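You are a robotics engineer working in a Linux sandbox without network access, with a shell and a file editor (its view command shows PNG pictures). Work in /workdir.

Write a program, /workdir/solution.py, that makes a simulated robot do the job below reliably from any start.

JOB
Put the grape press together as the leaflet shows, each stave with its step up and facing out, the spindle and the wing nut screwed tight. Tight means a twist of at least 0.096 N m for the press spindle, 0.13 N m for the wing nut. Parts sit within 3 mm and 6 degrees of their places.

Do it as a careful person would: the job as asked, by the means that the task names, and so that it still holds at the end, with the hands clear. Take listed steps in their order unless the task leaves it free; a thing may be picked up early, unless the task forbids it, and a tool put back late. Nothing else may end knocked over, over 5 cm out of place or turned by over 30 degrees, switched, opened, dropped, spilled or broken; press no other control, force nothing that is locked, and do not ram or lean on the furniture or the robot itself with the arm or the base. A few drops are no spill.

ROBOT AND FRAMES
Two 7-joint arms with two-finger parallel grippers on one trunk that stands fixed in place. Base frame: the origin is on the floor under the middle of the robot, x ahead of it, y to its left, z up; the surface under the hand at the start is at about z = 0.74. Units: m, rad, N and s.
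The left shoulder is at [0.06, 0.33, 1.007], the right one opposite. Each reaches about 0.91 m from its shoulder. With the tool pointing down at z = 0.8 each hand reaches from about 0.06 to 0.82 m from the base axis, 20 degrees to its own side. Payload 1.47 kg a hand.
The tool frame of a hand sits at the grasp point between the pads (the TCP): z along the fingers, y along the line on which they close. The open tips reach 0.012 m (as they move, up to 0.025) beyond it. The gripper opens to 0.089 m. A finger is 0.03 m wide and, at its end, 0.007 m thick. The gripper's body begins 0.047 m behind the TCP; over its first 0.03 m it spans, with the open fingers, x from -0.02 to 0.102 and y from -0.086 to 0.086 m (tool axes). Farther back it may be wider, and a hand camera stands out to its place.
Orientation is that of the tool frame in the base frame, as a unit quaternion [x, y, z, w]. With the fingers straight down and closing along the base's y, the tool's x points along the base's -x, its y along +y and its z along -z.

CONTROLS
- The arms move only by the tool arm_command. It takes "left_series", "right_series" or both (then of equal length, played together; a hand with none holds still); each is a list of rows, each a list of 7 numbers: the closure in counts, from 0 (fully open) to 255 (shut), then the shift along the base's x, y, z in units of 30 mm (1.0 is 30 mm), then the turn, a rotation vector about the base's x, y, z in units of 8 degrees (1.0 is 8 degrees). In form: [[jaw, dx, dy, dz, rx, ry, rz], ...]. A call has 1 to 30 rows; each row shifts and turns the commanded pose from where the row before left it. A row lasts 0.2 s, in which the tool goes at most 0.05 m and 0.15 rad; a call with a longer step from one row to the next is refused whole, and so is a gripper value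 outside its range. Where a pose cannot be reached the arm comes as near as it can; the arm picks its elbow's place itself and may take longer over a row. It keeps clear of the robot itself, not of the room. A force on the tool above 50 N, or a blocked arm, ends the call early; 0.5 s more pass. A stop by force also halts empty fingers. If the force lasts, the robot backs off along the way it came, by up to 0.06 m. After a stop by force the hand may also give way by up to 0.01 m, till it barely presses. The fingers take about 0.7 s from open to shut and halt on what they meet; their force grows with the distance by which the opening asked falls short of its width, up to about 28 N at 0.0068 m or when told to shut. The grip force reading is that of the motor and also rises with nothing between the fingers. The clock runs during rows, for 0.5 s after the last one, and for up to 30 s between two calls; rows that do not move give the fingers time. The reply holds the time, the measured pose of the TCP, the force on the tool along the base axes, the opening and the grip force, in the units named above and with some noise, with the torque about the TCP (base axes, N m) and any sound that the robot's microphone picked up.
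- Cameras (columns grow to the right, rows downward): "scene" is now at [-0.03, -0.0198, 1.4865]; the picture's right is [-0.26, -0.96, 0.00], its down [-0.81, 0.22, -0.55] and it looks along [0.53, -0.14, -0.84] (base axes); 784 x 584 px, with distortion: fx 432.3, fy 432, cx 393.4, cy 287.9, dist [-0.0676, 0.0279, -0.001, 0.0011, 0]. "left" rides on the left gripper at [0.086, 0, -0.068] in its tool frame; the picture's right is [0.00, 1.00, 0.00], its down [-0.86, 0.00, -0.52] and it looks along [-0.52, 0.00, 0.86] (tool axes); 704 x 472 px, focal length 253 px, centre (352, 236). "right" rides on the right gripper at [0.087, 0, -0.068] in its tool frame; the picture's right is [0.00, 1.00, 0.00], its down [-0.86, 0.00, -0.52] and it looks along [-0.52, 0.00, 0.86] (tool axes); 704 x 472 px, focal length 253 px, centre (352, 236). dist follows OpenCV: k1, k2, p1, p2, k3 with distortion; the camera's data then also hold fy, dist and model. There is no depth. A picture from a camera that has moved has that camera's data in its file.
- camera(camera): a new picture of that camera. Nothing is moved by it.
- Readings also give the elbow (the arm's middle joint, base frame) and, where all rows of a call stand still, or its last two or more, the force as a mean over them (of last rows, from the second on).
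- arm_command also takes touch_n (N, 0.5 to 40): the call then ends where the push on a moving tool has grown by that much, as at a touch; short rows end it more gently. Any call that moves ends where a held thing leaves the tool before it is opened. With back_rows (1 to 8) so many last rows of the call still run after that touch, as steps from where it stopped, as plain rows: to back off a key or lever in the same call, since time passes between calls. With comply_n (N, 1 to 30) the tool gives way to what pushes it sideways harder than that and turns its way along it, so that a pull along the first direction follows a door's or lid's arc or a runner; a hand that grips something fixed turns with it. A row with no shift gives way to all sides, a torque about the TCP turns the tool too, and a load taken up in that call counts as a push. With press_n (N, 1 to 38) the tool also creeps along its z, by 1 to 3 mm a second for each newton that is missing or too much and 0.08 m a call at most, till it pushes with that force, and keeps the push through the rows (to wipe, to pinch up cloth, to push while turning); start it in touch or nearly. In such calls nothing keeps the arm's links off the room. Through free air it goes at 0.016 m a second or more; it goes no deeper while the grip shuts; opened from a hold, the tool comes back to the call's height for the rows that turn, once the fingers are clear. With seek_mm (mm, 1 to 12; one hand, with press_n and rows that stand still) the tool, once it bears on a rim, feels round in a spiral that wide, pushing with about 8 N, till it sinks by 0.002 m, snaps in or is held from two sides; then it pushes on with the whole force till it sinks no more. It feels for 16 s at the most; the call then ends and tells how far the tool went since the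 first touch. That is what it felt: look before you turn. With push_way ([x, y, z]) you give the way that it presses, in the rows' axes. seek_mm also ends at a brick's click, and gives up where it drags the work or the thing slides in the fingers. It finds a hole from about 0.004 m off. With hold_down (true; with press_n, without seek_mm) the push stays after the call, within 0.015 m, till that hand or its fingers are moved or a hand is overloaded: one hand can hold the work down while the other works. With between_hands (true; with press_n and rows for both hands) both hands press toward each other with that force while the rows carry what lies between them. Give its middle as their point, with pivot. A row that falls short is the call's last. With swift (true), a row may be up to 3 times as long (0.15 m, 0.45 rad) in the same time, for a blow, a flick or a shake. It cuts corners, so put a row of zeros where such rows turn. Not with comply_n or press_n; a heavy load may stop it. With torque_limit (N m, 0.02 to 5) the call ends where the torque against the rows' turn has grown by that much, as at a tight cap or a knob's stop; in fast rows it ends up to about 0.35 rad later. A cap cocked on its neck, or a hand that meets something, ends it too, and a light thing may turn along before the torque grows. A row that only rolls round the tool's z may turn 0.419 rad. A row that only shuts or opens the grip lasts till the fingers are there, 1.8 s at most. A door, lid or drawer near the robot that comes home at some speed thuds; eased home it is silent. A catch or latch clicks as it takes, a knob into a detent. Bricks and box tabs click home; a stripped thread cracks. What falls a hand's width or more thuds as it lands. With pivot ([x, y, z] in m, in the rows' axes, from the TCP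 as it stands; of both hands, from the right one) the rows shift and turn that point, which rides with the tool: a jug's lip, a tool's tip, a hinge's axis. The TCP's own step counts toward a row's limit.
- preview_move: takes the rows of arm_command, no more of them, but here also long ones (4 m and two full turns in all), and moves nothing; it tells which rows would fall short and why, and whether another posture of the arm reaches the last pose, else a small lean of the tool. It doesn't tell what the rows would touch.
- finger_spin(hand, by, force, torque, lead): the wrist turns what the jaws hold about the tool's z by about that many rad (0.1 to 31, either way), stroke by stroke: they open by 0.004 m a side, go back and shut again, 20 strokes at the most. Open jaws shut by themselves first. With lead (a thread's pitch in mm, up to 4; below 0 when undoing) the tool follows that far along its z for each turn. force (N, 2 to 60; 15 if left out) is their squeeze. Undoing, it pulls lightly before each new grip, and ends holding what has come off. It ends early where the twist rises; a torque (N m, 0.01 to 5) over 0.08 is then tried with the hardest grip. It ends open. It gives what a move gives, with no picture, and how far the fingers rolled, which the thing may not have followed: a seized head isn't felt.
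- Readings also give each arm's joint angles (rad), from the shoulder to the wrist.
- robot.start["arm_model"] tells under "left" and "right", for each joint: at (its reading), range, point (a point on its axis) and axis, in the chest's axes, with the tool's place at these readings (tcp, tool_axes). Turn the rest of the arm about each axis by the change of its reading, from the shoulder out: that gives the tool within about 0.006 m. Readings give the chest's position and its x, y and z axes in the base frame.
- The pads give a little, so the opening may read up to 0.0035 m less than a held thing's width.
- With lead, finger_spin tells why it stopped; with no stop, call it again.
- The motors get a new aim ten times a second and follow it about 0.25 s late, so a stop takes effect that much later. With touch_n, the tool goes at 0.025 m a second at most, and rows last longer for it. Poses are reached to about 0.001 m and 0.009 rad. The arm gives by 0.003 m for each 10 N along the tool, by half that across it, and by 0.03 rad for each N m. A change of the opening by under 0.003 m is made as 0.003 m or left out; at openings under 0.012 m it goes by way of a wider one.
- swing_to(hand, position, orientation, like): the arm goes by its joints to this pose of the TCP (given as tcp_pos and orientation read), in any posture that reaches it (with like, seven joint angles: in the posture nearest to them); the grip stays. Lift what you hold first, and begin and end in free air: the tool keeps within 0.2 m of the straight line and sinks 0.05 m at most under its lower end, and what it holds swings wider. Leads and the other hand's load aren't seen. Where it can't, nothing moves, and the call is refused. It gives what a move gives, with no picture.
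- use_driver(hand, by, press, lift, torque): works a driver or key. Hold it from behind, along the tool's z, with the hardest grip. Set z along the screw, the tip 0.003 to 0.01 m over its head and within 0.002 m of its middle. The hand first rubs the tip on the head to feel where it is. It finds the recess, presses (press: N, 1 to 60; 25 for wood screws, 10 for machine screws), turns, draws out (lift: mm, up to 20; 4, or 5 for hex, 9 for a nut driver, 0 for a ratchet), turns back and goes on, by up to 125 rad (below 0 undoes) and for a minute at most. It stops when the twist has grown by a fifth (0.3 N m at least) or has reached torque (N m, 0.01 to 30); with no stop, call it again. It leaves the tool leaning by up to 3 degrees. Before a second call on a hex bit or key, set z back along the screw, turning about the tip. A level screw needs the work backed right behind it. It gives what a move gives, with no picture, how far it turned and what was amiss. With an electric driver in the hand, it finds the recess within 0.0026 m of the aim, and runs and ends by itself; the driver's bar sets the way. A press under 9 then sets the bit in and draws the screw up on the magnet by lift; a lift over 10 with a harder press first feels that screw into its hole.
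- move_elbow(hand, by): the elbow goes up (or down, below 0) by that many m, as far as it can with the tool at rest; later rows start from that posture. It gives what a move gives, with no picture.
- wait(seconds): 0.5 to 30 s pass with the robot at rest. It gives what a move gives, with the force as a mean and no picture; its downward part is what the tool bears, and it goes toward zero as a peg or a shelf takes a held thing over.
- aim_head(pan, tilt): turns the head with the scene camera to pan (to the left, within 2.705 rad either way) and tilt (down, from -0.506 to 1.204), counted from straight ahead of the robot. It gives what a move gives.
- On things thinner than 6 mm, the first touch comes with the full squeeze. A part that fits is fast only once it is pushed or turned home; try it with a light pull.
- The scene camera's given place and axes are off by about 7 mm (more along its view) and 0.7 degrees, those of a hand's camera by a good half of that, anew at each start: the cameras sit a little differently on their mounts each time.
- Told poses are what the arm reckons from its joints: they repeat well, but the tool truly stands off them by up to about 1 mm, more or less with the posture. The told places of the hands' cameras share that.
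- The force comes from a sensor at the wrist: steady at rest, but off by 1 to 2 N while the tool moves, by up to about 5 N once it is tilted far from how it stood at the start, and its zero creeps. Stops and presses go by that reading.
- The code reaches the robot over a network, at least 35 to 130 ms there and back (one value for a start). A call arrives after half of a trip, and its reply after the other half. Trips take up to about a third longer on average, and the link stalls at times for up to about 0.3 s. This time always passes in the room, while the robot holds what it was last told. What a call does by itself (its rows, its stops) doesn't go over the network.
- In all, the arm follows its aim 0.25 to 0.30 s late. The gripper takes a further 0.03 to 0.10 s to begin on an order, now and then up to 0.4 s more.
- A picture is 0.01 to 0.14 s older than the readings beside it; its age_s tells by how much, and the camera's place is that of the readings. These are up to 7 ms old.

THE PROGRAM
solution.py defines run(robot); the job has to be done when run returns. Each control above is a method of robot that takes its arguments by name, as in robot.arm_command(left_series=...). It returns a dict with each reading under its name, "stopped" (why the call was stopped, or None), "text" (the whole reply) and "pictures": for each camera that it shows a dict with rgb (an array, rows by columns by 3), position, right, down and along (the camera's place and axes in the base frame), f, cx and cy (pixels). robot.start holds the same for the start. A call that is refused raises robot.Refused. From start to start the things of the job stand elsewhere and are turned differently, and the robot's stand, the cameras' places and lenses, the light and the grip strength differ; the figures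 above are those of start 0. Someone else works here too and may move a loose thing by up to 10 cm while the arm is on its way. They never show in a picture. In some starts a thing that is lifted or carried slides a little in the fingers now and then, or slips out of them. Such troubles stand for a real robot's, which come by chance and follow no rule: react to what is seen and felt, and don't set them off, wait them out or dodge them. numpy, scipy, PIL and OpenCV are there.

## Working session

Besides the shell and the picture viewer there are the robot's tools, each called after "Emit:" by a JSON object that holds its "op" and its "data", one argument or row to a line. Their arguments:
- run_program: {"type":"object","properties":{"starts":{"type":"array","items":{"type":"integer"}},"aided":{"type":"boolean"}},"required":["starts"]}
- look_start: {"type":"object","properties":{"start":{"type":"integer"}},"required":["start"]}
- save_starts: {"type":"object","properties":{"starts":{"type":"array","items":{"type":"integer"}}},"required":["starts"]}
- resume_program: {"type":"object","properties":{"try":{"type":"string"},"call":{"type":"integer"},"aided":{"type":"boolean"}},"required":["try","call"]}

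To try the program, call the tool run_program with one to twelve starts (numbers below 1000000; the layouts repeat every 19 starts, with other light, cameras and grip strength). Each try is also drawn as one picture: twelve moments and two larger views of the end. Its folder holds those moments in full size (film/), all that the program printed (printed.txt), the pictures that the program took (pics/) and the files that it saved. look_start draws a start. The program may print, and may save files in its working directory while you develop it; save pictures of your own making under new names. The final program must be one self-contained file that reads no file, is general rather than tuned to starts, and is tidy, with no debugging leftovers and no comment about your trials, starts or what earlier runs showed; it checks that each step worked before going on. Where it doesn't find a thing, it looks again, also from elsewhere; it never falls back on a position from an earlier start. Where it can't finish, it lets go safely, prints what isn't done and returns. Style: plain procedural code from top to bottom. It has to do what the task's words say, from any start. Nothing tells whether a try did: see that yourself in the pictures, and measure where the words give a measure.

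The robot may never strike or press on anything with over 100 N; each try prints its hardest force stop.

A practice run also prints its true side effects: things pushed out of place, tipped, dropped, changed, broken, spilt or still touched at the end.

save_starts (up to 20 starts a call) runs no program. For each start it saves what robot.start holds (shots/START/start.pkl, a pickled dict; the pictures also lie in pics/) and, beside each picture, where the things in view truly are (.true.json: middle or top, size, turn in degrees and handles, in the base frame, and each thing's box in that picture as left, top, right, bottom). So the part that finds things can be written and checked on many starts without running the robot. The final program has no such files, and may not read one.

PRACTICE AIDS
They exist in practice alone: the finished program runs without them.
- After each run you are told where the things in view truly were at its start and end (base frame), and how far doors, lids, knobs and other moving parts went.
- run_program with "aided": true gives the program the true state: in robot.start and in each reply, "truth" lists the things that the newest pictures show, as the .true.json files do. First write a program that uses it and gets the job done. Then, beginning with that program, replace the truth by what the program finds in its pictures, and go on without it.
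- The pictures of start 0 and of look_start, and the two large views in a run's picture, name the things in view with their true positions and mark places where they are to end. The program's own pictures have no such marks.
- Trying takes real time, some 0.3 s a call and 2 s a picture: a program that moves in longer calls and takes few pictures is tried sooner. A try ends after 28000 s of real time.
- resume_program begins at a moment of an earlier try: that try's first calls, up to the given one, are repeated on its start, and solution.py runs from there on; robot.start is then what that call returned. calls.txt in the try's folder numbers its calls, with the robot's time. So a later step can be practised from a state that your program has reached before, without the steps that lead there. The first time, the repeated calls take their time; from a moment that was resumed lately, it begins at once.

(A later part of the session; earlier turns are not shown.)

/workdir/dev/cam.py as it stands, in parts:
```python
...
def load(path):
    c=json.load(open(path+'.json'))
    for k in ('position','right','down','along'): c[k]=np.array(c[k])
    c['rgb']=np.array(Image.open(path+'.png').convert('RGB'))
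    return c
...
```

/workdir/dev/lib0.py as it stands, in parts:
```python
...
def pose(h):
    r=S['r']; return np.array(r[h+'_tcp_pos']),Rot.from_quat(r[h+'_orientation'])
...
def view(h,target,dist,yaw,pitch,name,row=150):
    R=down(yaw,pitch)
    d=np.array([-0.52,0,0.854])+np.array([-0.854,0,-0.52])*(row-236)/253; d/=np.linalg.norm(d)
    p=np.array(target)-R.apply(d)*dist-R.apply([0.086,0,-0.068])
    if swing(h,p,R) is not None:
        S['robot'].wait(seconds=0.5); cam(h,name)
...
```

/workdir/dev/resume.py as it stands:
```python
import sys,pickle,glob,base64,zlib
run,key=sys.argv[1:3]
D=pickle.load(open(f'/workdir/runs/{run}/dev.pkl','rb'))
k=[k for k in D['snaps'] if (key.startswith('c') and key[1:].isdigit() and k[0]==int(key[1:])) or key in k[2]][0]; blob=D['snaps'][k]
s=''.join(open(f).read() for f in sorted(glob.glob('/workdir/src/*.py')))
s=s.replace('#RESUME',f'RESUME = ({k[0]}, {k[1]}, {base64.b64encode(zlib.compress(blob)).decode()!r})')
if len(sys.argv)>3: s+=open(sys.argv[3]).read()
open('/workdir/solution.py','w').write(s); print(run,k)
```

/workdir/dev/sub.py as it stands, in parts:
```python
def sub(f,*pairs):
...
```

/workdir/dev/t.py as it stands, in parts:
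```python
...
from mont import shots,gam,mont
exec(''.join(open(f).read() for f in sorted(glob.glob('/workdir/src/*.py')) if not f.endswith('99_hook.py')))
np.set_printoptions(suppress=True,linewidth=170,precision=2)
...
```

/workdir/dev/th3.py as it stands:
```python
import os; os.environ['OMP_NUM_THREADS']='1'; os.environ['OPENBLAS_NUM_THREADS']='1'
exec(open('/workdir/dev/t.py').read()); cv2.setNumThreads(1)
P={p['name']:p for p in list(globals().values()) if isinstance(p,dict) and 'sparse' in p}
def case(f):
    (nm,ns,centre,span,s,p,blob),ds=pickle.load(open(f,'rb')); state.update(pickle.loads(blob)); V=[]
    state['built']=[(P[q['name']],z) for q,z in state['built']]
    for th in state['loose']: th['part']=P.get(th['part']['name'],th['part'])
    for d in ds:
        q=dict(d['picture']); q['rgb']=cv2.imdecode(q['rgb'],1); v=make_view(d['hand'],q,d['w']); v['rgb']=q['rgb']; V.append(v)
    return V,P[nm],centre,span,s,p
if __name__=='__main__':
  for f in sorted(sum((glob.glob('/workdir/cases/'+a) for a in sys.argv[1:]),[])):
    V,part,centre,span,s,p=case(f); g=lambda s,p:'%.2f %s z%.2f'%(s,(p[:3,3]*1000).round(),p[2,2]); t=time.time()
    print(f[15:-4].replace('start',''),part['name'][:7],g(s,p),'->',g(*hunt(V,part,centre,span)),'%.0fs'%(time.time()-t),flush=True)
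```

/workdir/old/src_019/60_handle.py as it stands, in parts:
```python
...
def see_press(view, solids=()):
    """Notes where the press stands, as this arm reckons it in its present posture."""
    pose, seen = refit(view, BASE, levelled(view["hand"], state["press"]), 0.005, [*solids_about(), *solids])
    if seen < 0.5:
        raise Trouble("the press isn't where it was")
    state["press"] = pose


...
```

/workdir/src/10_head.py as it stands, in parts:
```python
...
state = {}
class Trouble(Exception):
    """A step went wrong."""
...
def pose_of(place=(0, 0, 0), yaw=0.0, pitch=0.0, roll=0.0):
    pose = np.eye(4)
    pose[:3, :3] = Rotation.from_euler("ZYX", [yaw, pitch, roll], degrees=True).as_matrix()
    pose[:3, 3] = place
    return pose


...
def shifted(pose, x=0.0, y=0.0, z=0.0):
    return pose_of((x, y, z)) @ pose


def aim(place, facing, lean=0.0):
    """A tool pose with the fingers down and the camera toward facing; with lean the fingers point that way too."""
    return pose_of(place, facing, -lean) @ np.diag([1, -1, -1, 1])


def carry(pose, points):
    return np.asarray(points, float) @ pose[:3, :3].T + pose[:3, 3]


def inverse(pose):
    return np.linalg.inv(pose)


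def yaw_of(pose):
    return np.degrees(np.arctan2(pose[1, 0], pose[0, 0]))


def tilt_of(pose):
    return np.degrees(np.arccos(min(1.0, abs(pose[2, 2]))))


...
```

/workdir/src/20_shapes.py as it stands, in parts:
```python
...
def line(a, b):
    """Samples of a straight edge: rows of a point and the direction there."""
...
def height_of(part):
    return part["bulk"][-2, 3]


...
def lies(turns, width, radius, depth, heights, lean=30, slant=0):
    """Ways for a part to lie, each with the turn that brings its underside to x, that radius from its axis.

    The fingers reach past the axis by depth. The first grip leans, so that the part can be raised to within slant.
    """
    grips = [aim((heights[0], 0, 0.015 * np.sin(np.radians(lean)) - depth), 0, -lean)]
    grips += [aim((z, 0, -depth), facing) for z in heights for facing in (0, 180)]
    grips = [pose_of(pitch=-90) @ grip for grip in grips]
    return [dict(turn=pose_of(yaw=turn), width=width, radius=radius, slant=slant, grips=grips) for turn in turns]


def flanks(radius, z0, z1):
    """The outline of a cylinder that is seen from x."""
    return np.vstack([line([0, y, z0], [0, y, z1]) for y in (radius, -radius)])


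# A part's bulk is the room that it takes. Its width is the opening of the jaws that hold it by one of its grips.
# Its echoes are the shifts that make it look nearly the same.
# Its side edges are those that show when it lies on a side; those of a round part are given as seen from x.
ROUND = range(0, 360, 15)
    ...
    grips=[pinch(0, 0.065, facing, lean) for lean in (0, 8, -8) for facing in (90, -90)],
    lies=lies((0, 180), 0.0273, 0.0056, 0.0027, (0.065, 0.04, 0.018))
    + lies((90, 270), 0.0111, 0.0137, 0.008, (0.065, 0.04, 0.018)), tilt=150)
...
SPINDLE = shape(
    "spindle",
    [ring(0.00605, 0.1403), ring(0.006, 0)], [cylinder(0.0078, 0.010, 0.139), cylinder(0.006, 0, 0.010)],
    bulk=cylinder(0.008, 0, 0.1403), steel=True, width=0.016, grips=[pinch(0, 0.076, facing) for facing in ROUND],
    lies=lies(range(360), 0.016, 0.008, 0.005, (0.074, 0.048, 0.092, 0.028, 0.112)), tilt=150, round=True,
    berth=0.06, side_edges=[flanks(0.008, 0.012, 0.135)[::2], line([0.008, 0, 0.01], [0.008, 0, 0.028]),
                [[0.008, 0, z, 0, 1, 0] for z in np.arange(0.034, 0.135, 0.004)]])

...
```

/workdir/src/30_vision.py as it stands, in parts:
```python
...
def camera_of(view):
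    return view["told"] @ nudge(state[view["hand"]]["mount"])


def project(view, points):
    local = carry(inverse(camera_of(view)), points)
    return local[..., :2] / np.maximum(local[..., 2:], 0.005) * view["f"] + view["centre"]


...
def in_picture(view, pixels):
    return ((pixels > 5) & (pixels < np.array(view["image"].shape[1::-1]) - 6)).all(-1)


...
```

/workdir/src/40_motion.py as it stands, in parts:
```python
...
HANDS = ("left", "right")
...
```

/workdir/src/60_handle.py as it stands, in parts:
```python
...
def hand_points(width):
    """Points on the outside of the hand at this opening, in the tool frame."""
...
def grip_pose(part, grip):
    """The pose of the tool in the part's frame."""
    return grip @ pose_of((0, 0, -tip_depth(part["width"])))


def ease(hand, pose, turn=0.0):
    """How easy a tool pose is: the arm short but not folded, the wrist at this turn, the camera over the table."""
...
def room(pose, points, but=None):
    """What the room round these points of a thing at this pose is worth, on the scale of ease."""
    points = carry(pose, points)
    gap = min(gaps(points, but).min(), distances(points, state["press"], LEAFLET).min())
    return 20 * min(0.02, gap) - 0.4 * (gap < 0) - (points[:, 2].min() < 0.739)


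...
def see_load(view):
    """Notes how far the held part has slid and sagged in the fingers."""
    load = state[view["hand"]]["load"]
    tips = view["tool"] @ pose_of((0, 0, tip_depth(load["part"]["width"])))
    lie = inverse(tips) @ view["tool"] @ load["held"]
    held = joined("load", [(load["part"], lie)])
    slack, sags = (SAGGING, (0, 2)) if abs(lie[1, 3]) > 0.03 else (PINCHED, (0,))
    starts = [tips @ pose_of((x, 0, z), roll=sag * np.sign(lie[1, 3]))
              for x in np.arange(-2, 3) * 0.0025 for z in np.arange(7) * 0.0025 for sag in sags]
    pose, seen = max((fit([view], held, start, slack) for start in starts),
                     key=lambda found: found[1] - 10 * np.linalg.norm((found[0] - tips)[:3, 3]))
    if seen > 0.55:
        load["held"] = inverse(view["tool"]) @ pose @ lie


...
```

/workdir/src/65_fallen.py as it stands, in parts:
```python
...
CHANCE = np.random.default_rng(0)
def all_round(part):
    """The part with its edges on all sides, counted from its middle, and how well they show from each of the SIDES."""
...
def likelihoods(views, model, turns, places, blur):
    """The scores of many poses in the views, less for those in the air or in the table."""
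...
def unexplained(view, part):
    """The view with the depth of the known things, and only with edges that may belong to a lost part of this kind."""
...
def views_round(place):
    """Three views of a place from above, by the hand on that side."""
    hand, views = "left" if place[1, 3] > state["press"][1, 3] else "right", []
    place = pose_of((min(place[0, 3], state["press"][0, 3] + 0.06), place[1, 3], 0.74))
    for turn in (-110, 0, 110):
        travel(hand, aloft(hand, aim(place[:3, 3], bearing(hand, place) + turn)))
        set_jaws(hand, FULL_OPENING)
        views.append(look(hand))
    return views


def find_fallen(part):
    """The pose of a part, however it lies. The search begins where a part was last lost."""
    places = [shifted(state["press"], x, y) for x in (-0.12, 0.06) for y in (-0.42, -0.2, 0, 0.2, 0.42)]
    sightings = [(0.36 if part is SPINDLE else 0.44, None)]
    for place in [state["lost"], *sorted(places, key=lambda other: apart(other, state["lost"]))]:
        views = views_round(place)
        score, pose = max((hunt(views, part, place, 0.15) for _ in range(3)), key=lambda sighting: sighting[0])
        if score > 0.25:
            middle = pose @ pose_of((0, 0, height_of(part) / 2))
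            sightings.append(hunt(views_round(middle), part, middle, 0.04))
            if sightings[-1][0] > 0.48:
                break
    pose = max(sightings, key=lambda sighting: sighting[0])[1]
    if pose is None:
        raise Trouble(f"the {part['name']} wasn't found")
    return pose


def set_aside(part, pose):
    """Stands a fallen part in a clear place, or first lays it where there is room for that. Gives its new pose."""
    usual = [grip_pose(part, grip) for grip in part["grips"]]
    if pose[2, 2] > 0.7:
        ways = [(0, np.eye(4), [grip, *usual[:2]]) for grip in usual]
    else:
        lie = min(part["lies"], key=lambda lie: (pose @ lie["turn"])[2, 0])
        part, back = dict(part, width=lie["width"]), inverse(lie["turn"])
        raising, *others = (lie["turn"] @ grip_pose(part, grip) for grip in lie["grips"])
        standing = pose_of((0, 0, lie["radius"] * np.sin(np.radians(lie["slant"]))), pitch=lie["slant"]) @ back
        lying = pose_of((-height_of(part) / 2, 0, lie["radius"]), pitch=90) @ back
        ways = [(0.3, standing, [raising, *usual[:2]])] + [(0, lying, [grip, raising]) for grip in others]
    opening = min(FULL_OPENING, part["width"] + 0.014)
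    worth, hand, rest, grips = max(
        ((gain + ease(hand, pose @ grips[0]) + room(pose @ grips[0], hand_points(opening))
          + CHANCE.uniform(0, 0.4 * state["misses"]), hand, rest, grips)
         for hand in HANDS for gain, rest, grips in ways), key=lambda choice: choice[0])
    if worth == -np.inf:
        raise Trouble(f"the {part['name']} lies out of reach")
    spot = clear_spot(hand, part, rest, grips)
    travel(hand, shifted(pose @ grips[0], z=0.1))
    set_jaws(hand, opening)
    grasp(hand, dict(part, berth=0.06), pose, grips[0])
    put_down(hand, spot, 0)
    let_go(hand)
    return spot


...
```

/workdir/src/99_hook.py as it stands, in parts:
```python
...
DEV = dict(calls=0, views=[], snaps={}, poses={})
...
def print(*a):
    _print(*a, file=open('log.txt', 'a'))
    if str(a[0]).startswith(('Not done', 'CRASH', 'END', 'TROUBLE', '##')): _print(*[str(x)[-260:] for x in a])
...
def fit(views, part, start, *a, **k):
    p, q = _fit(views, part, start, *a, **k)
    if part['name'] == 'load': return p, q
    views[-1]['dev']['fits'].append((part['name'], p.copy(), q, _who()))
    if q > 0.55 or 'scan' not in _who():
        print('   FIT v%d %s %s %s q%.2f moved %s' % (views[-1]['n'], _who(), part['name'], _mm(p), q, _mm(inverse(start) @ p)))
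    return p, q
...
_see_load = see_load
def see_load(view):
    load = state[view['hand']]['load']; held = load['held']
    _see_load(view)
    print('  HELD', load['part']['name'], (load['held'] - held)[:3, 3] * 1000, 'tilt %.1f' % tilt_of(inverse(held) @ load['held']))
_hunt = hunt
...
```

View /workdir/pics/m.png

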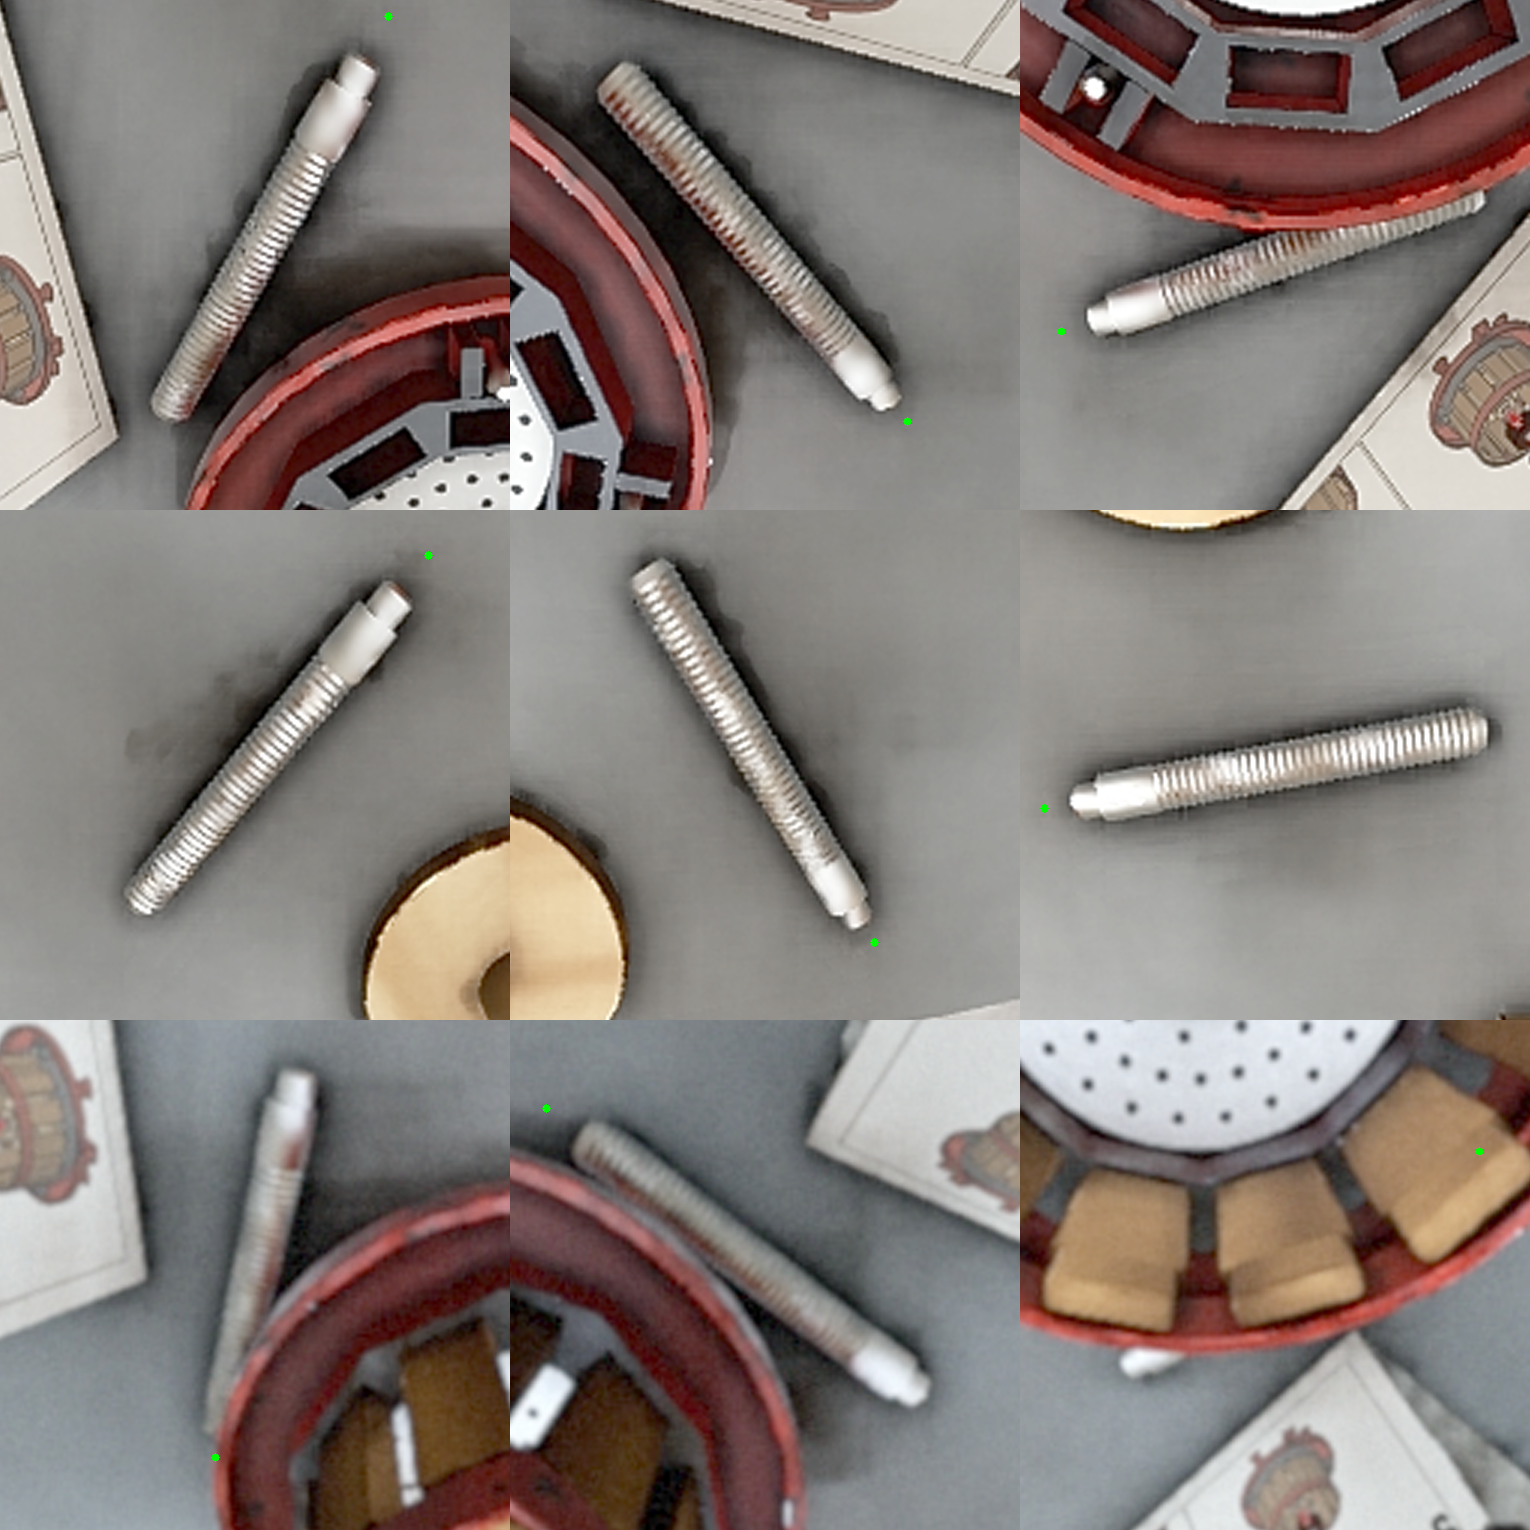

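```bash
cd /workdir && cat dev/mkcases.py; for r in 040_start5 040_start6 040_start8; do echo $r; grep -h "## hunt.*spindle" runs/$r/log.txt | head -4; done
```

```text
import pickle,sys,os
CASES=dict(T='046_start183:579,597,615,624 046_start192:172 045_start176:718,1122 045_start165:477,589 044_start171:429,447 040_start13:151,182,218,273,308 041_start166:606',
 F='046_start183:588,633,651,670,679,697,716,753 046_start192:247,323 045_start176:394,412,475,511')
os.makedirs('/workdir/cases',exist_ok=True)
for kind,spec in (CASES.items() if len(sys.argv)<2 else [(sys.argv[1],' '.join(sys.argv[2:]))]):
    for a in spec.split():
        r,ns=a.split(':'); D=pickle.load(open(f'/workdir/runs/{r}/dev.pkl','rb'))
        for n in ns.split(','):
            h=[h for h in D['hunts'] if h[1][-1]==int(n)][0]
            pickle.dump((h,[v for v in D['views'] if v['n'] in h[1]]),open(f'/workdir/cases/{kind}_{r}_{n}.pkl','wb'))
040_start5
## hunt v358 spindle [502.0 -236.4 809.3|11.8 t63.6] 0.45 z-0.45
## hunt v367 spindle [509.8 -359.8 743.9|23.3 t61.4] 0.58 z0.48
## hunt v394 spindle [342.1 -470.2 740.7|-71.9 t0.1] 0.48 z1.00
## hunt v403 spindle [342.2 -470.1 740.6|-61.2 t0.2] 0.46 z1.00
040_start6
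## hunt v164 spindle [550.0 -336.7 748.9|163.3 t89.3] 0.48 z0.01
## hunt v173 spindle [550.3 -336.7 750.2|-12.9 t88.9] 0.54 z-0.02
## hunt v200 spindle [421.6 -408.2 751.3|-59.9 t87.5] 0.49 z-0.04
## hunt v209 spindle [421.2 -408.2 747.6|120.6 t89.6] 0.49 z0.01
040_start8
## hunt v195 spindle [654.8 -361.1 764.0|-0.6 t89.6] 0.34 z-0.01
## hunt v204 spindle [655.4 -363.4 763.8|0.5 t89.5] 0.35 z-0.01
## hunt v213 spindle [542.3 -559.3 746.5|91.9 t88.6] 0.44 z0.03
## hunt v222 spindle [541.3 -560.0 747.5|77.6 t88.9] 0.59 z0.02
```

```bash
cd /workdir && python3 dev/mkcases.py T 040_start5:367 040_start6:173,209 040_start8:222 2>&1 | tail -2; cat > dev/th6.py <<'E'
import sys; A=sys.argv[1:]; sys.argv=sys.argv[:1]
exec(open('/workdir/dev/th3.py').read())
FLIP=pose_of((0,0,0.1403),pitch=180)
def polish(V,model,pose,n=12):
    mid=pose@pose_of(model['middle']); t,p=mid[:3,:3],mid[:3,3]
    for stride in 0.003*0.8**np.arange(n):
        st=CHANCE.normal(size=(400,6))*CHANCE.uniform(0.1,1,(400,1))*stride; st[0]=0
        T=Rotation.from_rotvec(st[:,3:]/0.05).as_matrix()@t; Pp=p+st[:,:3]; s=likelihoods(V,model,T,Pp,0.1+stride*400); k=s.argmax(); t,p=T[k],Pp[k]
    r=pose_of(p); r[:3,:3]=t; return s[k],r@pose_of(-model['middle'])
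ridges=lambda z0,z1,d:[[0.008,0,z,0,1,0] for z in np.arange(z0,z1,d)]
variants=dict(now=SPINDLE['side_edges'],
  stub=SPINDLE['side_edges']+[flanks(0.006,0,0.01)]*2,
  stub2=[flanks(0.008,0.01,0.139)[::2],flanks(0.006,0,0.01),flanks(0.006,0,0.01),flanks(0.008,0.129,0.139),ridges(0.034,0.11,0.006),ridges(0.11,0.137,0.002)],
  stub3=[flanks(0.008,0.01,0.139)[::2],flanks(0.006,0,0.01),flanks(0.006,0,0.01),flanks(0.008,0.129,0.139),line([0.008,0,0.01],[0.008,0,0.028]),ridges(0.034,0.135,0.004),[[0,y,0.01,0,1,0] for y in (-0.007,0.007)*3]],
)
for a in A:
    V,part,centre,span,s,p=case(glob.glob('/workdir/cases/*'+a+'.pkl')[0]); U=[unexplained(v,part) for v in V]
    if '183' in a and p[1,3]>-0.1: p=p@FLIP
    out=[]
    for nm,se in variants.items():
        m=all_round(dict(SPINDLE,side_edges=se)); (s1,p1),(s2,p2)=polish(U,m,p),polish(U,m,p@FLIP); out.append('%s %.2f %+.3f'%(nm,s1,s1-s2))
    B=[]
    for v in U:
        b=[]
        for z0 in (0.003,0.1123):
            pts=carry(p1,[(0,0,z) for z in z0+np.arange(0,0.0251,0.001)]); px=project(v,pts).round().astype(int); ok=in_picture(v,px)
            px=px[ok]; vis=carry(inverse(camera_of(v)),pts[ok])[:,2]<v['depth'][px[:,1],px[:,0]]
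            b.append(v['image'][px[vis,1],px[vis,0]].mean() if vis.sum()>5 else np.nan)
        B.append('%.0f/%.0f'%tuple(b))
    print(a,' | '.join(out),B,flush=True)
E
python3 dev/th6.py 13_182 13_218 183_624 183_615 5_367 6_173 6_209 8_222
```

```text
                                     ~~~~^^^^^^^^^^^^^^^^^^^^^^^^^^^^^^^^^^^
FileNotFoundError: [Errno 2] No such file or directory: '/workdir/runs/040_start5/dev.pkl'
13_182 now 0.56 +0.041 | stub 0.57 +0.076 | stub2 0.61 +0.122 | stub3 0.59 +0.121 ['216/155', '214/144', '244/nan']
13_218 now 0.54 +0.077 | stub 0.56 +0.070 | stub2 0.57 +0.073 | stub3 0.55 +0.083 ['208/212', '222/184', '254/205']
183_624 now 0.39 -0.013 | stub 0.46 +0.039 | stub2 0.48 +0.071 | stub3 0.45 +0.042 ['200/nan', '226/131', '72/nan']
183_615 now 0.43 -0.007 | stub 0.47 +0.017 | stub2 0.50 +0.088 | stub3 0.45 +0.030 ['172/143', '203/143', '234/nan']Traceback (most recent call last):
  File "/workdir/dev/th6.py", line 17, in <module>
    V,part,centre,span,s,p=case(glob.glob('/workdir/cases/*'+a+'.pkl')[0]); U=[unexplained(v,part) for v in V]
                                ~~~~~~~~~~~~~~~~~~~~~~~~~~~~~~~~~~~~~~^^^
IndexError: list index out of range
```

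```bash
cd /workdir && ls runs/040_start6/dev.pkl runs/040_start8/dev.pkl; cat dev/sub.py; python3 - <<'E'
exec(open('/workdir/dev/sub.py').read())
sub('20_shapes.py' if 0 else '/workdir/src/20_shapes.py',
('''    berth=0.06, side_edges=[flanks(0.008, 0.012, 0.135)[::2], line([0.008, 0, 0.01], [0.008, 0, 0.028]),
                [[0.008, 0, z, 0, 1, 0] for z in np.arange(0.034, 0.135, 0.004)]])''',
'''    berth=0.06, side_edges=[flanks(0.006, 0, 0.01).repeat(2, 0), flanks(0.008, 0.01, 0.139)[::2],
                            flanks(0.008, 0.129, 0.139), ridges(0.034, 0.11, 0.006), ridges(0.11, 0.137, 0.002)])'''),
('''# A part's bulk is''','''def ridges(z0, z1, step):
    """Samples of the spindle's thread, seen from x."""
    return np.array([[0.008, 0, z, 0, 1, 0] for z in np.arange(z0, z1, step)])


# A part's bulk is'''))
E
```

```text
def sub(f,*pairs):
    f='/workdir/src/'+f; s=open(f).read()
    for a,b in pairs:
        if isinstance(a,tuple):
            i=s.index(a[0]); j=s.index(a[1],i) if a[1] else len(s); s=s[:i]+b+s[j:]
        else:
            assert a in s,(f,a)
            s=s.replace(a,b)
    open(f,'w').write(s)ls: cannot access 'runs/040_start6/dev.pkl': No such file or directory
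ls: cannot access 'runs/040_start8/dev.pkl': No such file or directory
Traceback (most recent call last):
  File "<stdin>", line 2, in <module>
  File "<string>", line 2, in sub
FileNotFoundError: [Errno 2] No such file or directory: '/workdir/src//workdir/src/20_shapes.py'
```

```bash
cd /workdir && python3 - <<'E'
exec(open('/workdir/dev/sub.py').read())
sub('20_shapes.py',
('''    berth=0.06, side_edges=[flanks(0.008, 0.012, 0.135)[::2], line([0.008, 0, 0.01], [0.008, 0, 0.028]),
                [[0.008, 0, z, 0, 1, 0] for z in np.arange(0.034, 0.135, 0.004)]])''',
'''    berth=0.06, side_edges=[flanks(0.006, 0, 0.01).repeat(2, 0), flanks(0.008, 0.01, 0.139)[::2],
                            flanks(0.008, 0.129, 0.139), ridges(0.034, 0.11, 0.006), ridges(0.11, 0.137, 0.002)])'''),
('''# A part's bulk is''','''def ridges(z0, z1, step):
    """Samples of the spindle's thread, seen from x."""
    return np.array([[0.008, 0, z, 0, 1, 0] for z in np.arange(z0, z1, step)])


# A part's bulk is'''),
('''# Its echoes are the shifts that make it look nearly the same.
''','''# Its echoes are the shifts that make it look nearly the same. Steel parts are grey, all others red or brown.
# Its berth is the room kept under it on the way, and its tilt how far from upright it may lie after a fall.
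'''))
sub('60_handle.py',
('''    if seen > 0.55:
        load["held"] = inverse(view["tool"]) @ pose @ lie
''','''    if seen < 0.5:
        raise Trouble(f"the {load['part']['name']} sits oddly in the fingers")
    load["held"] = inverse(view["tool"]) @ pose @ lie
'''))
sub('65_fallen.py',
('''    hand, views = "left" if place[1, 3] > state["press"][1, 3] else "right", []
    place = pose_of((min(place[0, 3], state["press"][0, 3] + 0.06), place[1, 3], 0.74))
''','''    x, y = np.clip((place - state["press"])[:2, 3], [-0.4, -0.44], [0.06, 0.44])
    hand, place, views = "left" if y > 0 else "right", shifted(state["press"], x, y), []
'''))
sub('99_hook.py',
('''    if part['name'] == 'load': return p, q
''','''    if part['name'] == 'load': DEV['seen'] = max(DEV.get('seen', 0), q); return p, q
'''),
('''    _see_load(view)
    print('  HELD',''','''    DEV['seen'] = 0
    try: _see_load(view)
    finally: print('  SEEN', load['part']['name'], '%.2f' % DEV['seen'])
    print('  HELD','''))
E
(python3 dev/th3.py 'T*13_182*' 'T*13_218*' 'T*183*' > /tmp/a.txt &  python3 dev/th3.py 'F*183*' > /tmp/b.txt; wait); cat /tmp/a.txt /tmp/b.txt
```

```text
T_040_13_182 spindle 0.55 [ 541. -264.  747.] z0.00 -> 0.61 [ 541. -264.  748.] z-0.01 16s
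T_040_13_218 spindle 0.54 [ 323. -436.  748.] z0.00 -> 0.57 [ 323. -435.  748.] z0.01 15s
T_046_183_579 spindle 0.33 [597. -83. 876.] z-0.80 -> 0.46 [ 639. -170.  750.] z0.03 17s
T_046_183_597 spindle 0.35 [ 699. -108.  744.] z0.27 -> 0.47 [ 639. -171.  748.] z-0.01 16s
T_046_183_615 spindle 0.45 [674. -40. 753.] z-0.05 -> 0.50 [ 639. -171.  749.] z0.01 17s
T_046_183_624 spindle 0.35 [675. -35. 750.] z-0.01 -> 0.49 [ 639. -171.  748.] z0.00 18s
F_046_183_588 spindle 0.33 [620. -21. 903.] z-0.83 -> 0.37 [ 642. -161.  749.] z0.15 16s
F_046_183_633 spindle 0.29 [513. -79. 899.] z-0.83 -> 0.32 [306. -99. 744.] z-0.00 16s
F_046_183_651 spindle 0.30 [ 435. -264.  859.] z-0.83 -> 0.30 [ 306. -136.  744.] z-0.00 16s
F_046_183_670 spindle 0.37 [612. 253. 762.] z0.05 -> 0.38 [687. 248. 753.] z-0.01 17s
F_046_183_679 spindle 0.38 [612. 254. 769.] z-0.04 -> 0.38 [584. 144. 752.] z0.00 17s
F_046_183_697 spindle 0.37 [597. 114. 772.] z-0.07 -> 0.37 [584. 138. 749.] z-0.01 15s
F_046_183_716 spindle 0.32 [ 706. -520.  749.] z-0.01 -> 0.34 [ 705. -485.  749.] z-0.01 17s
F_046_183_753 spindle 0.36 [615. 274. 763.] z0.04 -> 0.37 [595. 242. 751.] z0.01 16s
```

```bash
cd /workdir && python3 - <<'E'
exec(open('/workdir/dev/sub.py').read())
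sub('65_fallen.py',
('''    sightings = [(0.36 if part is SPINDLE else 0.44, None)]
''','''    sightings = [(0.42, None)]
'''),
('''            if sightings[-1][0] > 0.48:''','''            if sightings[-1][0] > 0.46:'''),
('''        if score > 0.25:''','''        if score > 0.3:'''))
E
python3 dev/resume.py 046_start183 c569
```

```text
046_start183 (569, 16, '16 the spindle ')
```

Emit:
{"op": "resume_program", "data": {
  "try": "046_start183",
  "call": 569
}}

```text
start 183: the program ran to its end; ended at 2001 s after 252 calls; force stops 0; side effects: none; picture: runs/047_start183/film.png
truly, at the start (base frame, m): press base middle [0.545, -0.036, 0.774], turned -92.0 degrees; drain disc middle [0.447, -0.519, 0.748], turned 6.0 degrees; pocket hoop middle [0.583, -0.295, 0.751], turned -88.0 degrees; oak stave middle [0.626, 0.389, 0.798], turned -96.0 degrees; oak stave middle [0.621, 0.339, 0.798], turned -96.0 degrees; oak stave middle [0.615, 0.289, 0.798], turned -96.0 degrees; oak stave middle [0.61, 0.24, 0.798], turned -96.0 degrees; oak stave middle [0.605, 0.19, 0.798], turned -96.0 degrees; oak stave middle [0.599, 0.14, 0.798], turned -96.0 degrees; oak stave middle [0.686, 0.382, 0.798], turned -96.0 degrees; oak stave middle [0.68, 0.332, 0.798], turned -96.0 degrees; oak stave middle [0.675, 0.283, 0.798], turned -96.0 degrees; oak stave middle [0.67, 0.233, 0.798], turned -96.0 degrees; oak stave middle [0.664, 0.183, 0.798], turned -96.0 degrees; oak stave middle [0.659, 0.134, 0.798], turned -96.0 degrees; top hoop middle [0.46, 0.21, 0.75], turned 173.0 degrees
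truly, at the end (base frame, m): press base middle [0.545, -0.036, 0.774], turned -92.0 degrees; drain disc middle [0.558, -0.035, 0.788], turned 96.0 degrees; pocket hoop middle [0.557, -0.035, 0.791], turned -92.0 degrees; oak stave middle [0.559, 0.04, 0.833], turned 178.0 degrees; oak stave middle [0.622, -0.001, 0.832], turned 119.0 degrees; oak stave middle [0.63, -0.038, 0.833], turned 88.0 degrees; oak stave middle [0.619, -0.073, 0.833], turned 58.0 degrees; oak stave middle [0.591, -0.099, 0.833], turned 28.0 degrees; oak stave middle [0.555, -0.108, 0.833], turned -2.0 degrees; oak stave middle [0.522, 0.031, 0.833], turned -152.0 degrees; oak stave middle [0.492, 0.004, 0.833], turned -122.0 degrees; oak stave middle [0.483, -0.034, 0.833], turned -91.0 degrees; oak stave middle [0.492, -0.071, 0.832], turned -62.0 degrees; oak stave middle [0.519, -0.098, 0.833], turned -31.0 degrees; oak stave middle [0.596, 0.027, 0.832], turned 148.0 degrees; top hoop middle [0.554, -0.031, 0.877], turned 141.0 degrees
## hunt v588 spindle [639.3 -170.5 747.7|-14.7 t89.3] 0.47 z-0.01
## spot right [358.3 -406.7 748.3|-90.0 t90.0] tool [386.3 -406.7 768.3|-0.0 t0.0] wt 13
TROUBLE c593 the fingers missed the spindle
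## hunt v612 spindle [639.1 -170.6 750.1|169.8 t89.4] 0.47 z-0.01
## spot right [393.4 -386.0 748.3|30.0 t90.0] tool [407.4 -410.2 768.3|120.0 t0.0] wt 133
TROUBLE c618 the fingers missed the spindle
## hunt v637 spindle [639.3 -170.4 749.7|179.8 t89.4] 0.46 z-0.01
## hunt v655 spindle [639.1 -170.4 749.0|169.1 t89.4] 0.47 z-0.01
## spot right [358.3 -406.7 748.3|90.0 t90.0] tool [386.3 -406.7 768.3|-0.0 t0.0] wt 13
TROUBLE c660 the fingers missed the spindle
## hunt v679 spindle [639.3 -170.5 749.7|179.3 t89.4] 0.47 z-0.01
## spot right [358.3 -406.7 748.3|90.0 t90.0] tool [386.3 -406.7 768.3|-0.0 t0.0] wt 13
TROUBLE c685 the fingers missed the spindle
## hunt v704 spindle [639.1 -170.5 749.3|165.2 t89.6] 0.48 z-0.01
## spot right [358.3 -406.7 748.3|90.0 t90.0] tool [386.3 -406.7 768.3|0.0 t0.0] wt 13
TROUBLE c710 the fingers missed the spindle
## hunt v729 spindle [639.3 -170.3 749.7|165.3 t89.5] 0.46 z-0.01
## hunt v747 spindle [639.0 -170.7 749.7|-14.7 t89.3] 0.47 z-0.01
## spot right [393.4 -386.0 748.3|-150.0 t90.0] tool [407.4 -410.2 768.3|120.0 t0.0] wt 133
TROUBLE c752 the fingers missed the spindle
## hunt v771 spindle [639.5 -170.3 753.4|164.8 t87.2] 0.46 z-0.05
## hunt v789 spindle [639.2 -170.7 749.9|-14.5 t89.4] 0.47 z-0.01
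## spot right [358.3 -406.7 748.3|-90.0 t90.0] tool [386.3 -406.7 768.3|0.0 t0.0] wt 13
TROUBLE c794 the fingers missed the spindle
## hunt v813 spindle [639.5 -170.3 748.8|165.5 t89.4] 0.46 z-0.01
## spot right [393.4 -386.0 748.3|30.0 t90.0] tool [407.4 -410.2 768.3|120.0 t0.0] wt 133
TROUBLE c818 the fingers missed the spindle
Not done, because the fingers missed the spindle: the spindle, the pressing plate, the first block, the second block, the wing nut.
END calls 821 cpu 580
```

```bash
cd /workdir; grep -v "^hunt\|FIT" runs/047_start183/log.txt | sed -n 14,26p | cut -c1-250; grep "grasp" runs/047_start183/log.txt | cut -c1-200 | head -30
```

```text
 c587 1169 r views_round/set_jaws [618.1 -102.6 939.6|132.1 t0.1] F[-0.4, -0.3, 0.9] T[0.07, -0.06, 0.01] w88.8 
## hunt v588 spindle [639.3 -170.5 747.7|-14.7 t89.3] 0.47 z-0.01
## spot right [358.3 -406.7 748.3|-90.0 t90.0] tool [386.3 -406.7 768.3|-0.0 t0.0] wt 13
 c589 1188 r travel/swing [646.9 -143.1 940.0|75.5 t0.8] F[-0.3, 0.0, 1.2] T[0.03, -0.04, 0.0] w88.8 
 c590 1190 r set_aside/travel [646.5 -143.1 867.2|75.6 t0.8] F[-0.1, -0.3, 0.8] T[0.07, -0.02, 0.01] w88.8 
 c591 1192 r set_aside/set_jaws [646.6 -143.1 867.4|75.6 t0.8] F[-0.3, -0.4, 0.8] T[0.09, -0.04, 0.0] w29.5 
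 c592 1194 r set_aside/grasp [646.4 -143.0 807.7|75.6 t0.8] F[-0.4, -0.3, 1.3] T[0.08, -0.07, 0.01] w29.5 
 c593 1196 r set_aside/grasp [647.6 -143.7 780.2|75.7 t0.9] F[-0.3, -0.7, 2.1] T[0.1, -0.03, 0.01] w29.5 ['stopped in row 9 (right hand): TOUCH']
TROUBLE c593 the fingers missed the spindle
STEP 16 the spindle  call 593 cpu 77
 c594 1198 r views_round/travel [647.2 -143.3 940.7|75.7 t0.8] F[0.0, -0.3, 1.0] T[0.08, 0.01, 0.0] w29.5 
 c595 1202 r travel/swing [587.1 -89.7 940.2|-85.5 t0.2] F[-0.2, -0.3, 1.1] T[0.08, -0.03, 0.0] w29.5 
 c596 1204 r views_round/set_jaws [587.2 -89.7 940.2|-85.5 t0.2] F[-0.4, -0.3, 0.9] T[0.09, -0.06, 0.01] w88.8 
 c592 1194 r set_aside/grasp [646.4 -143.0 807.7|75.6 t0.8] F[-0.4, -0.3, 1.3] T[0.08, -0.07, 0.01] w29.5 
 c593 1196 r set_aside/grasp [647.6 -143.7 780.2|75.7 t0.9] F[-0.3, -0.7, 2.1] T[0.1, -0.03, 0.01] w29.5 ['stopped in row 9 (right hand): TOUCH']
 c616 1281 r set_aside/grasp [646.0 -143.5 810.1|-104.5 t0.5] F[-0.7, -0.6, 1.0] T[0.12, -0.11, -0.01] w30.0 
 c617 1284 r set_aside/grasp [647.1 -143.3 781.3|-104.5 t0.5] F[-1.5, -1.1, 3.4] T[0.16, -0.05, 0.03] w30.0 
 c618 1285 r set_aside/grasp [646.9 -143.2 781.3|-104.5 t0.2] F[-0.3, -0.5, 1.4] T[0.09, -0.06, 0.0] w30.0 ['stopped in row 3 (right hand): TOUCH']
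 c659 1436 r set_aside/grasp [646.9 -143.1 808.4|75.2 t0.6] F[-0.4, -0.6, 1.4] T[0.11, -0.07, 0.0] w30.5 
 c660 1438 r set_aside/grasp [647.1 -142.7 781.8|75.3 t0.7] F[-1.2, -0.7, 1.9] T[0.12, -0.12, 0.02] w30.5 ['stopped in row 9 (right hand): TOUCH']
 c683 1520 r set_aside/grasp [646.9 -143.2 809.6|75.5 t0.8] F[-0.7, -0.4, 1.4] T[0.09, -0.11, 0.0] w30.0 
 c684 1523 r set_aside/grasp [647.5 -143.2 781.0|75.5 t0.8] F[0.2, -0.7, 3.7] T[0.11, -0.02, 0.01] w29.5 
 c685 1524 r set_aside/grasp [647.5 -143.4 780.7|75.5 t0.6] F[0.2, -0.8, 1.9] T[0.05, -0.02, 0.01] w30.0 ['stopped in row 3 (right hand): TOUCH']
 c708 1603 r set_aside/grasp [646.5 -143.5 809.2|75.1 t0.5] F[-0.1, -0.5, 1.2] T[0.09, -0.03, 0.01] w30.5 
 c709 1605 r set_aside/grasp [647.2 -143.7 780.9|75.1 t0.4] F[0.6, -0.7, 4.3] T[0.12, 0.06, 0.01] w30.5 
 c710 1606 r set_aside/grasp [647.0 -144.7 780.1|75.0 t0.5] F[0.3, -2.3, 1.5] T[0.17, -0.04, 0.03] w30.5 ['stopped in row 3 (right hand): TOUCH']
 c751 1761 r set_aside/grasp [646.2 -143.5 809.4|-104.5 t0.7] F[-0.2, -0.7, 1.1] T[0.11, -0.03, 0.0] w29.5 
 c752 1764 r set_aside/grasp [647.2 -143.3 781.5|-104.5 t0.7] F[-0.8, -0.7, 2.1] T[0.11, -0.07, 0.02] w30.0 ['stopped in row 9 (right hand): TOUCH']
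 c793 1905 r set_aside/grasp [646.5 -143.8 808.9|75.3 t0.6] F[-0.9, -1.0, 1.5] T[0.15, -0.14, -0.01] w30.5 
 c794 1908 r set_aside/grasp [647.1 -143.9 780.9|75.3 t0.6] F[-0.7, -1.2, 2.0] T[0.16, -0.09, 0.0] w30.5 ['stopped in row 9 (right hand): TOUCH']
 c817 1992 r set_aside/grasp [646.7 -143.0 808.4|-104.4 t0.5] F[-0.4, -0.8, 1.5] T[0.13, -0.06, -0.01] w29.5 
 c818 1994 r set_aside/grasp [646.9 -142.7 781.9|-104.4 t0.5] F[-0.5, -0.8, 2.0] T[0.12, -0.03, 0.0] w29.5 ['stopped in row 9 (right hand): TOUCH']
```

```bash
cd /workdir && python3 - <<'E'
exec(open('/workdir/dev/sub.py').read())
sub('20_shapes.py',
('''    grips = [aim((heights[0], 0, 0.015 * np.sin(np.radians(lean)) - depth), 0, -lean)]
    grips += [aim((z, 0, -depth), facing) for z in heights for facing in (0, 180)]
    grips = [pose_of(pitch=-90) @ grip for grip in grips]
''','''    grips = [pose_of(pitch=-90) @ aim((z, 0, 0.015 * abs(np.sin(np.radians(pitch))) - depth), facing, pitch)
             for z in heights for pitch in (-lean, 0, lean) for facing in (0, 180)]
'''),
('''    The fingers reach past the axis by depth. The first grip leans, so that the part can be raised to within slant.
''','''    The fingers reach past the axis by depth. With the first grip the part can be raised to within slant of upright.
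'''),
('(0.074, 0.048, 0.092, 0.028, 0.112)','(0.074, 0.048, 0.092, 0.027, 0.116)'),
('(0.065, 0.04, 0.018)','(0.065, 0.04, 0.016)'))
sub('65_fallen.py',
('''        ways = [(0.3, standing, [raising, *usual[:2]])] + [(0, lying, [grip, raising]) for grip in others]
''','''        ways = [(0.2, standing, [raising, *usual[:2]])]
        ways += [(-2 * abs(grip[2, 3] - height_of(part) / 2) - tilt_of(pose @ grip) / 300, lying, [grip, raising])
                 for grip in others]
'''),
('''> 0.46:''','''> 0.45:'''))
E
cat > dev/t40.py <<'E'
exec(open('/workdir/dev/t.py').read())
D=pickle.load(open('/workdir/runs/047_start183/dev.pkl','rb')); h=[h for h in D['hunts'] if h[1][-1]==588][0]
state.update(pickle.loads(h[-1])); pose=h[5]; part=SPINDLE
lie=min(part["lies"], key=lambda lie: (pose @ lie["turn"])[2, 0]); R=[]
for hand in HANDS:
  for i,g in enumerate(lie['grips']):
    g=lie['turn']@grip_pose(part,g); e=ease(hand,pose@g); r=room(pose@g,hand_points(0.03)); gain=-2*abs(g[2,3]-0.07)-tilt_of(pose@g)/300
    R.append((e+r+gain,hand,i,e,r,gain,(pose@g)[:3,3]*1000,yaw_of(pose@g),tilt_of(pose@g)))
for r in sorted(R,key=lambda r:-r[0])[:8]: print(*[np.round(x,2) if not isinstance(x,str) else x for x in r])
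E
python3 dev/t40.py
```

```text
-1.5 right 22 -0.82 -0.47 -0.21 [ 643.16 -156.24  771.68] 75.2 29.28
-1.55 right 19 -0.86 -0.48 -0.21 [ 643.16 -156.24  771.68] -104.8 29.28
-1.59 right 20 -0.83 -0.67 -0.09 [ 646.25 -144.19  767.37] 75.46 0.85
-1.61 right 21 -0.87 -0.65 -0.09 [ 646.25 -144.19  767.37] -104.54 0.85
-1.74 right 10 -0.83 -0.74 -0.17 [ 648.43 -135.92  771.42] 75.2 29.28
-1.76 right 7 -0.87 -0.72 -0.17 [ 648.43 -135.92  771.42] -104.8 29.28
-1.79 right 8 -0.84 -0.9 -0.05 [ 651.52 -123.87  767.11] 75.46 0.85
-1.8 right 23 -0.87 -0.77 -0.16 [ 649.43 -132.06  771.37] -104.28 30.72
```

```bash
cd /workdir && cat > dev/x_lim.py <<'E'

_ti2 = Trouble.__init__
def _init2(self, m):
    _ti2(self, m); DEV['troubles'] = DEV.get('troubles', 0) + 1
    if DEV['troubles'] > 3: raise RuntimeError('enough')
Trouble.__init__ = _init2
E
python3 dev/resume.py 046_start183 c569 dev/x_lim.py
```

```text
046_start183 (569, 16, '16 the spindle ')
```

Emit:
{"op": "resume_program", "data": {
  "try": "046_start183",
  "call": 569
}}

```text
start 183: the program ran to its end; ended at 1622 s after 216 calls; force stops 0; side effects: pr plate is still touched; picture: runs/048_start183/film.png
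truly, at the start (base frame, m): press base middle [0.545, -0.036, 0.774], turned -92.0 degrees; drain disc middle [0.447, -0.519, 0.748], turned 6.0 degrees; pocket hoop middle [0.583, -0.295, 0.751], turned -88.0 degrees; oak stave middle [0.626, 0.389, 0.798], turned -96.0 degrees; oak stave middle [0.621, 0.339, 0.798], turned -96.0 degrees; oak stave middle [0.615, 0.289, 0.798], turned -96.0 degrees; oak stave middle [0.61, 0.24, 0.798], turned -96.0 degrees; oak stave middle [0.605, 0.19, 0.798], turned -96.0 degrees; oak stave middle [0.599, 0.14, 0.798], turned -96.0 degrees; oak stave middle [0.686, 0.382, 0.798], turned -96.0 degrees; oak stave middle [0.68, 0.332, 0.798], turned -96.0 degrees; oak stave middle [0.675, 0.283, 0.798], turned -96.0 degrees; oak stave middle [0.67, 0.233, 0.798], turned -96.0 degrees; oak stave middle [0.664, 0.183, 0.798], turned -96.0 degrees; oak stave middle [0.659, 0.134, 0.798], turned -96.0 degrees; top hoop middle [0.46, 0.21, 0.75], turned 173.0 degrees
truly, at the end (base frame, m): press base middle [0.545, -0.036, 0.774], turned -92.0 degrees; drain disc middle [0.558, -0.035, 0.788], turned 96.0 degrees; pocket hoop middle [0.557, -0.035, 0.791], turned -92.0 degrees; oak stave middle [0.56, 0.039, 0.833], turned 178.0 degrees; oak stave middle [0.622, -0.001, 0.832], turned 119.0 degrees; oak stave middle [0.63, -0.038, 0.833], turned 88.0 degrees; oak stave middle [0.619, -0.073, 0.833], turned 58.0 degrees; oak stave middle [0.591, -0.099, 0.833], turned 28.0 degrees; oak stave middle [0.555, -0.108, 0.833], turned -2.0 degrees; oak stave middle [0.522, 0.031, 0.833], turned -152.0 degrees; oak stave middle [0.493, 0.004, 0.833], turned -122.0 degrees; oak stave middle [0.483, -0.034, 0.832], turned -91.0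 degrees; oak stave middle [0.492, -0.071, 0.832], turned -62.0 degrees; oak stave middle [0.519, -0.098, 0.833], turned -31.0 degrees; oak stave middle [0.596, 0.027, 0.832], turned 148.0 degrees; top hoop middle [0.555, -0.032, 0.877], turned 141.0 degrees
## hunt v588 spindle [639.6 -170.7 750.1|-14.4 t89.5] 0.47 z-0.01
## spot right [367.7 -481.8 748.3|-60.0 t90.0] tool [380.3 -474.5 772.4|30.0 t30.0] wt 58
## hunt v624 spindle [364.8 -482.1 747.4|-59.9 t89.8] 0.57 z0.00
## spot right [428.5 -366.7 740.3|49.0 t0.0] tool [445.5 -383.8 826.8|135.0 t60.0] wt 124
TROUBLE c719 the press isn't seen
TROUBLE c741 the press isn't seen
TROUBLE c763 the press isn't seen
TROUBLE c785 the press isn't seen
CRASH RuntimeError('enough')
END calls 785 cpu 142
```

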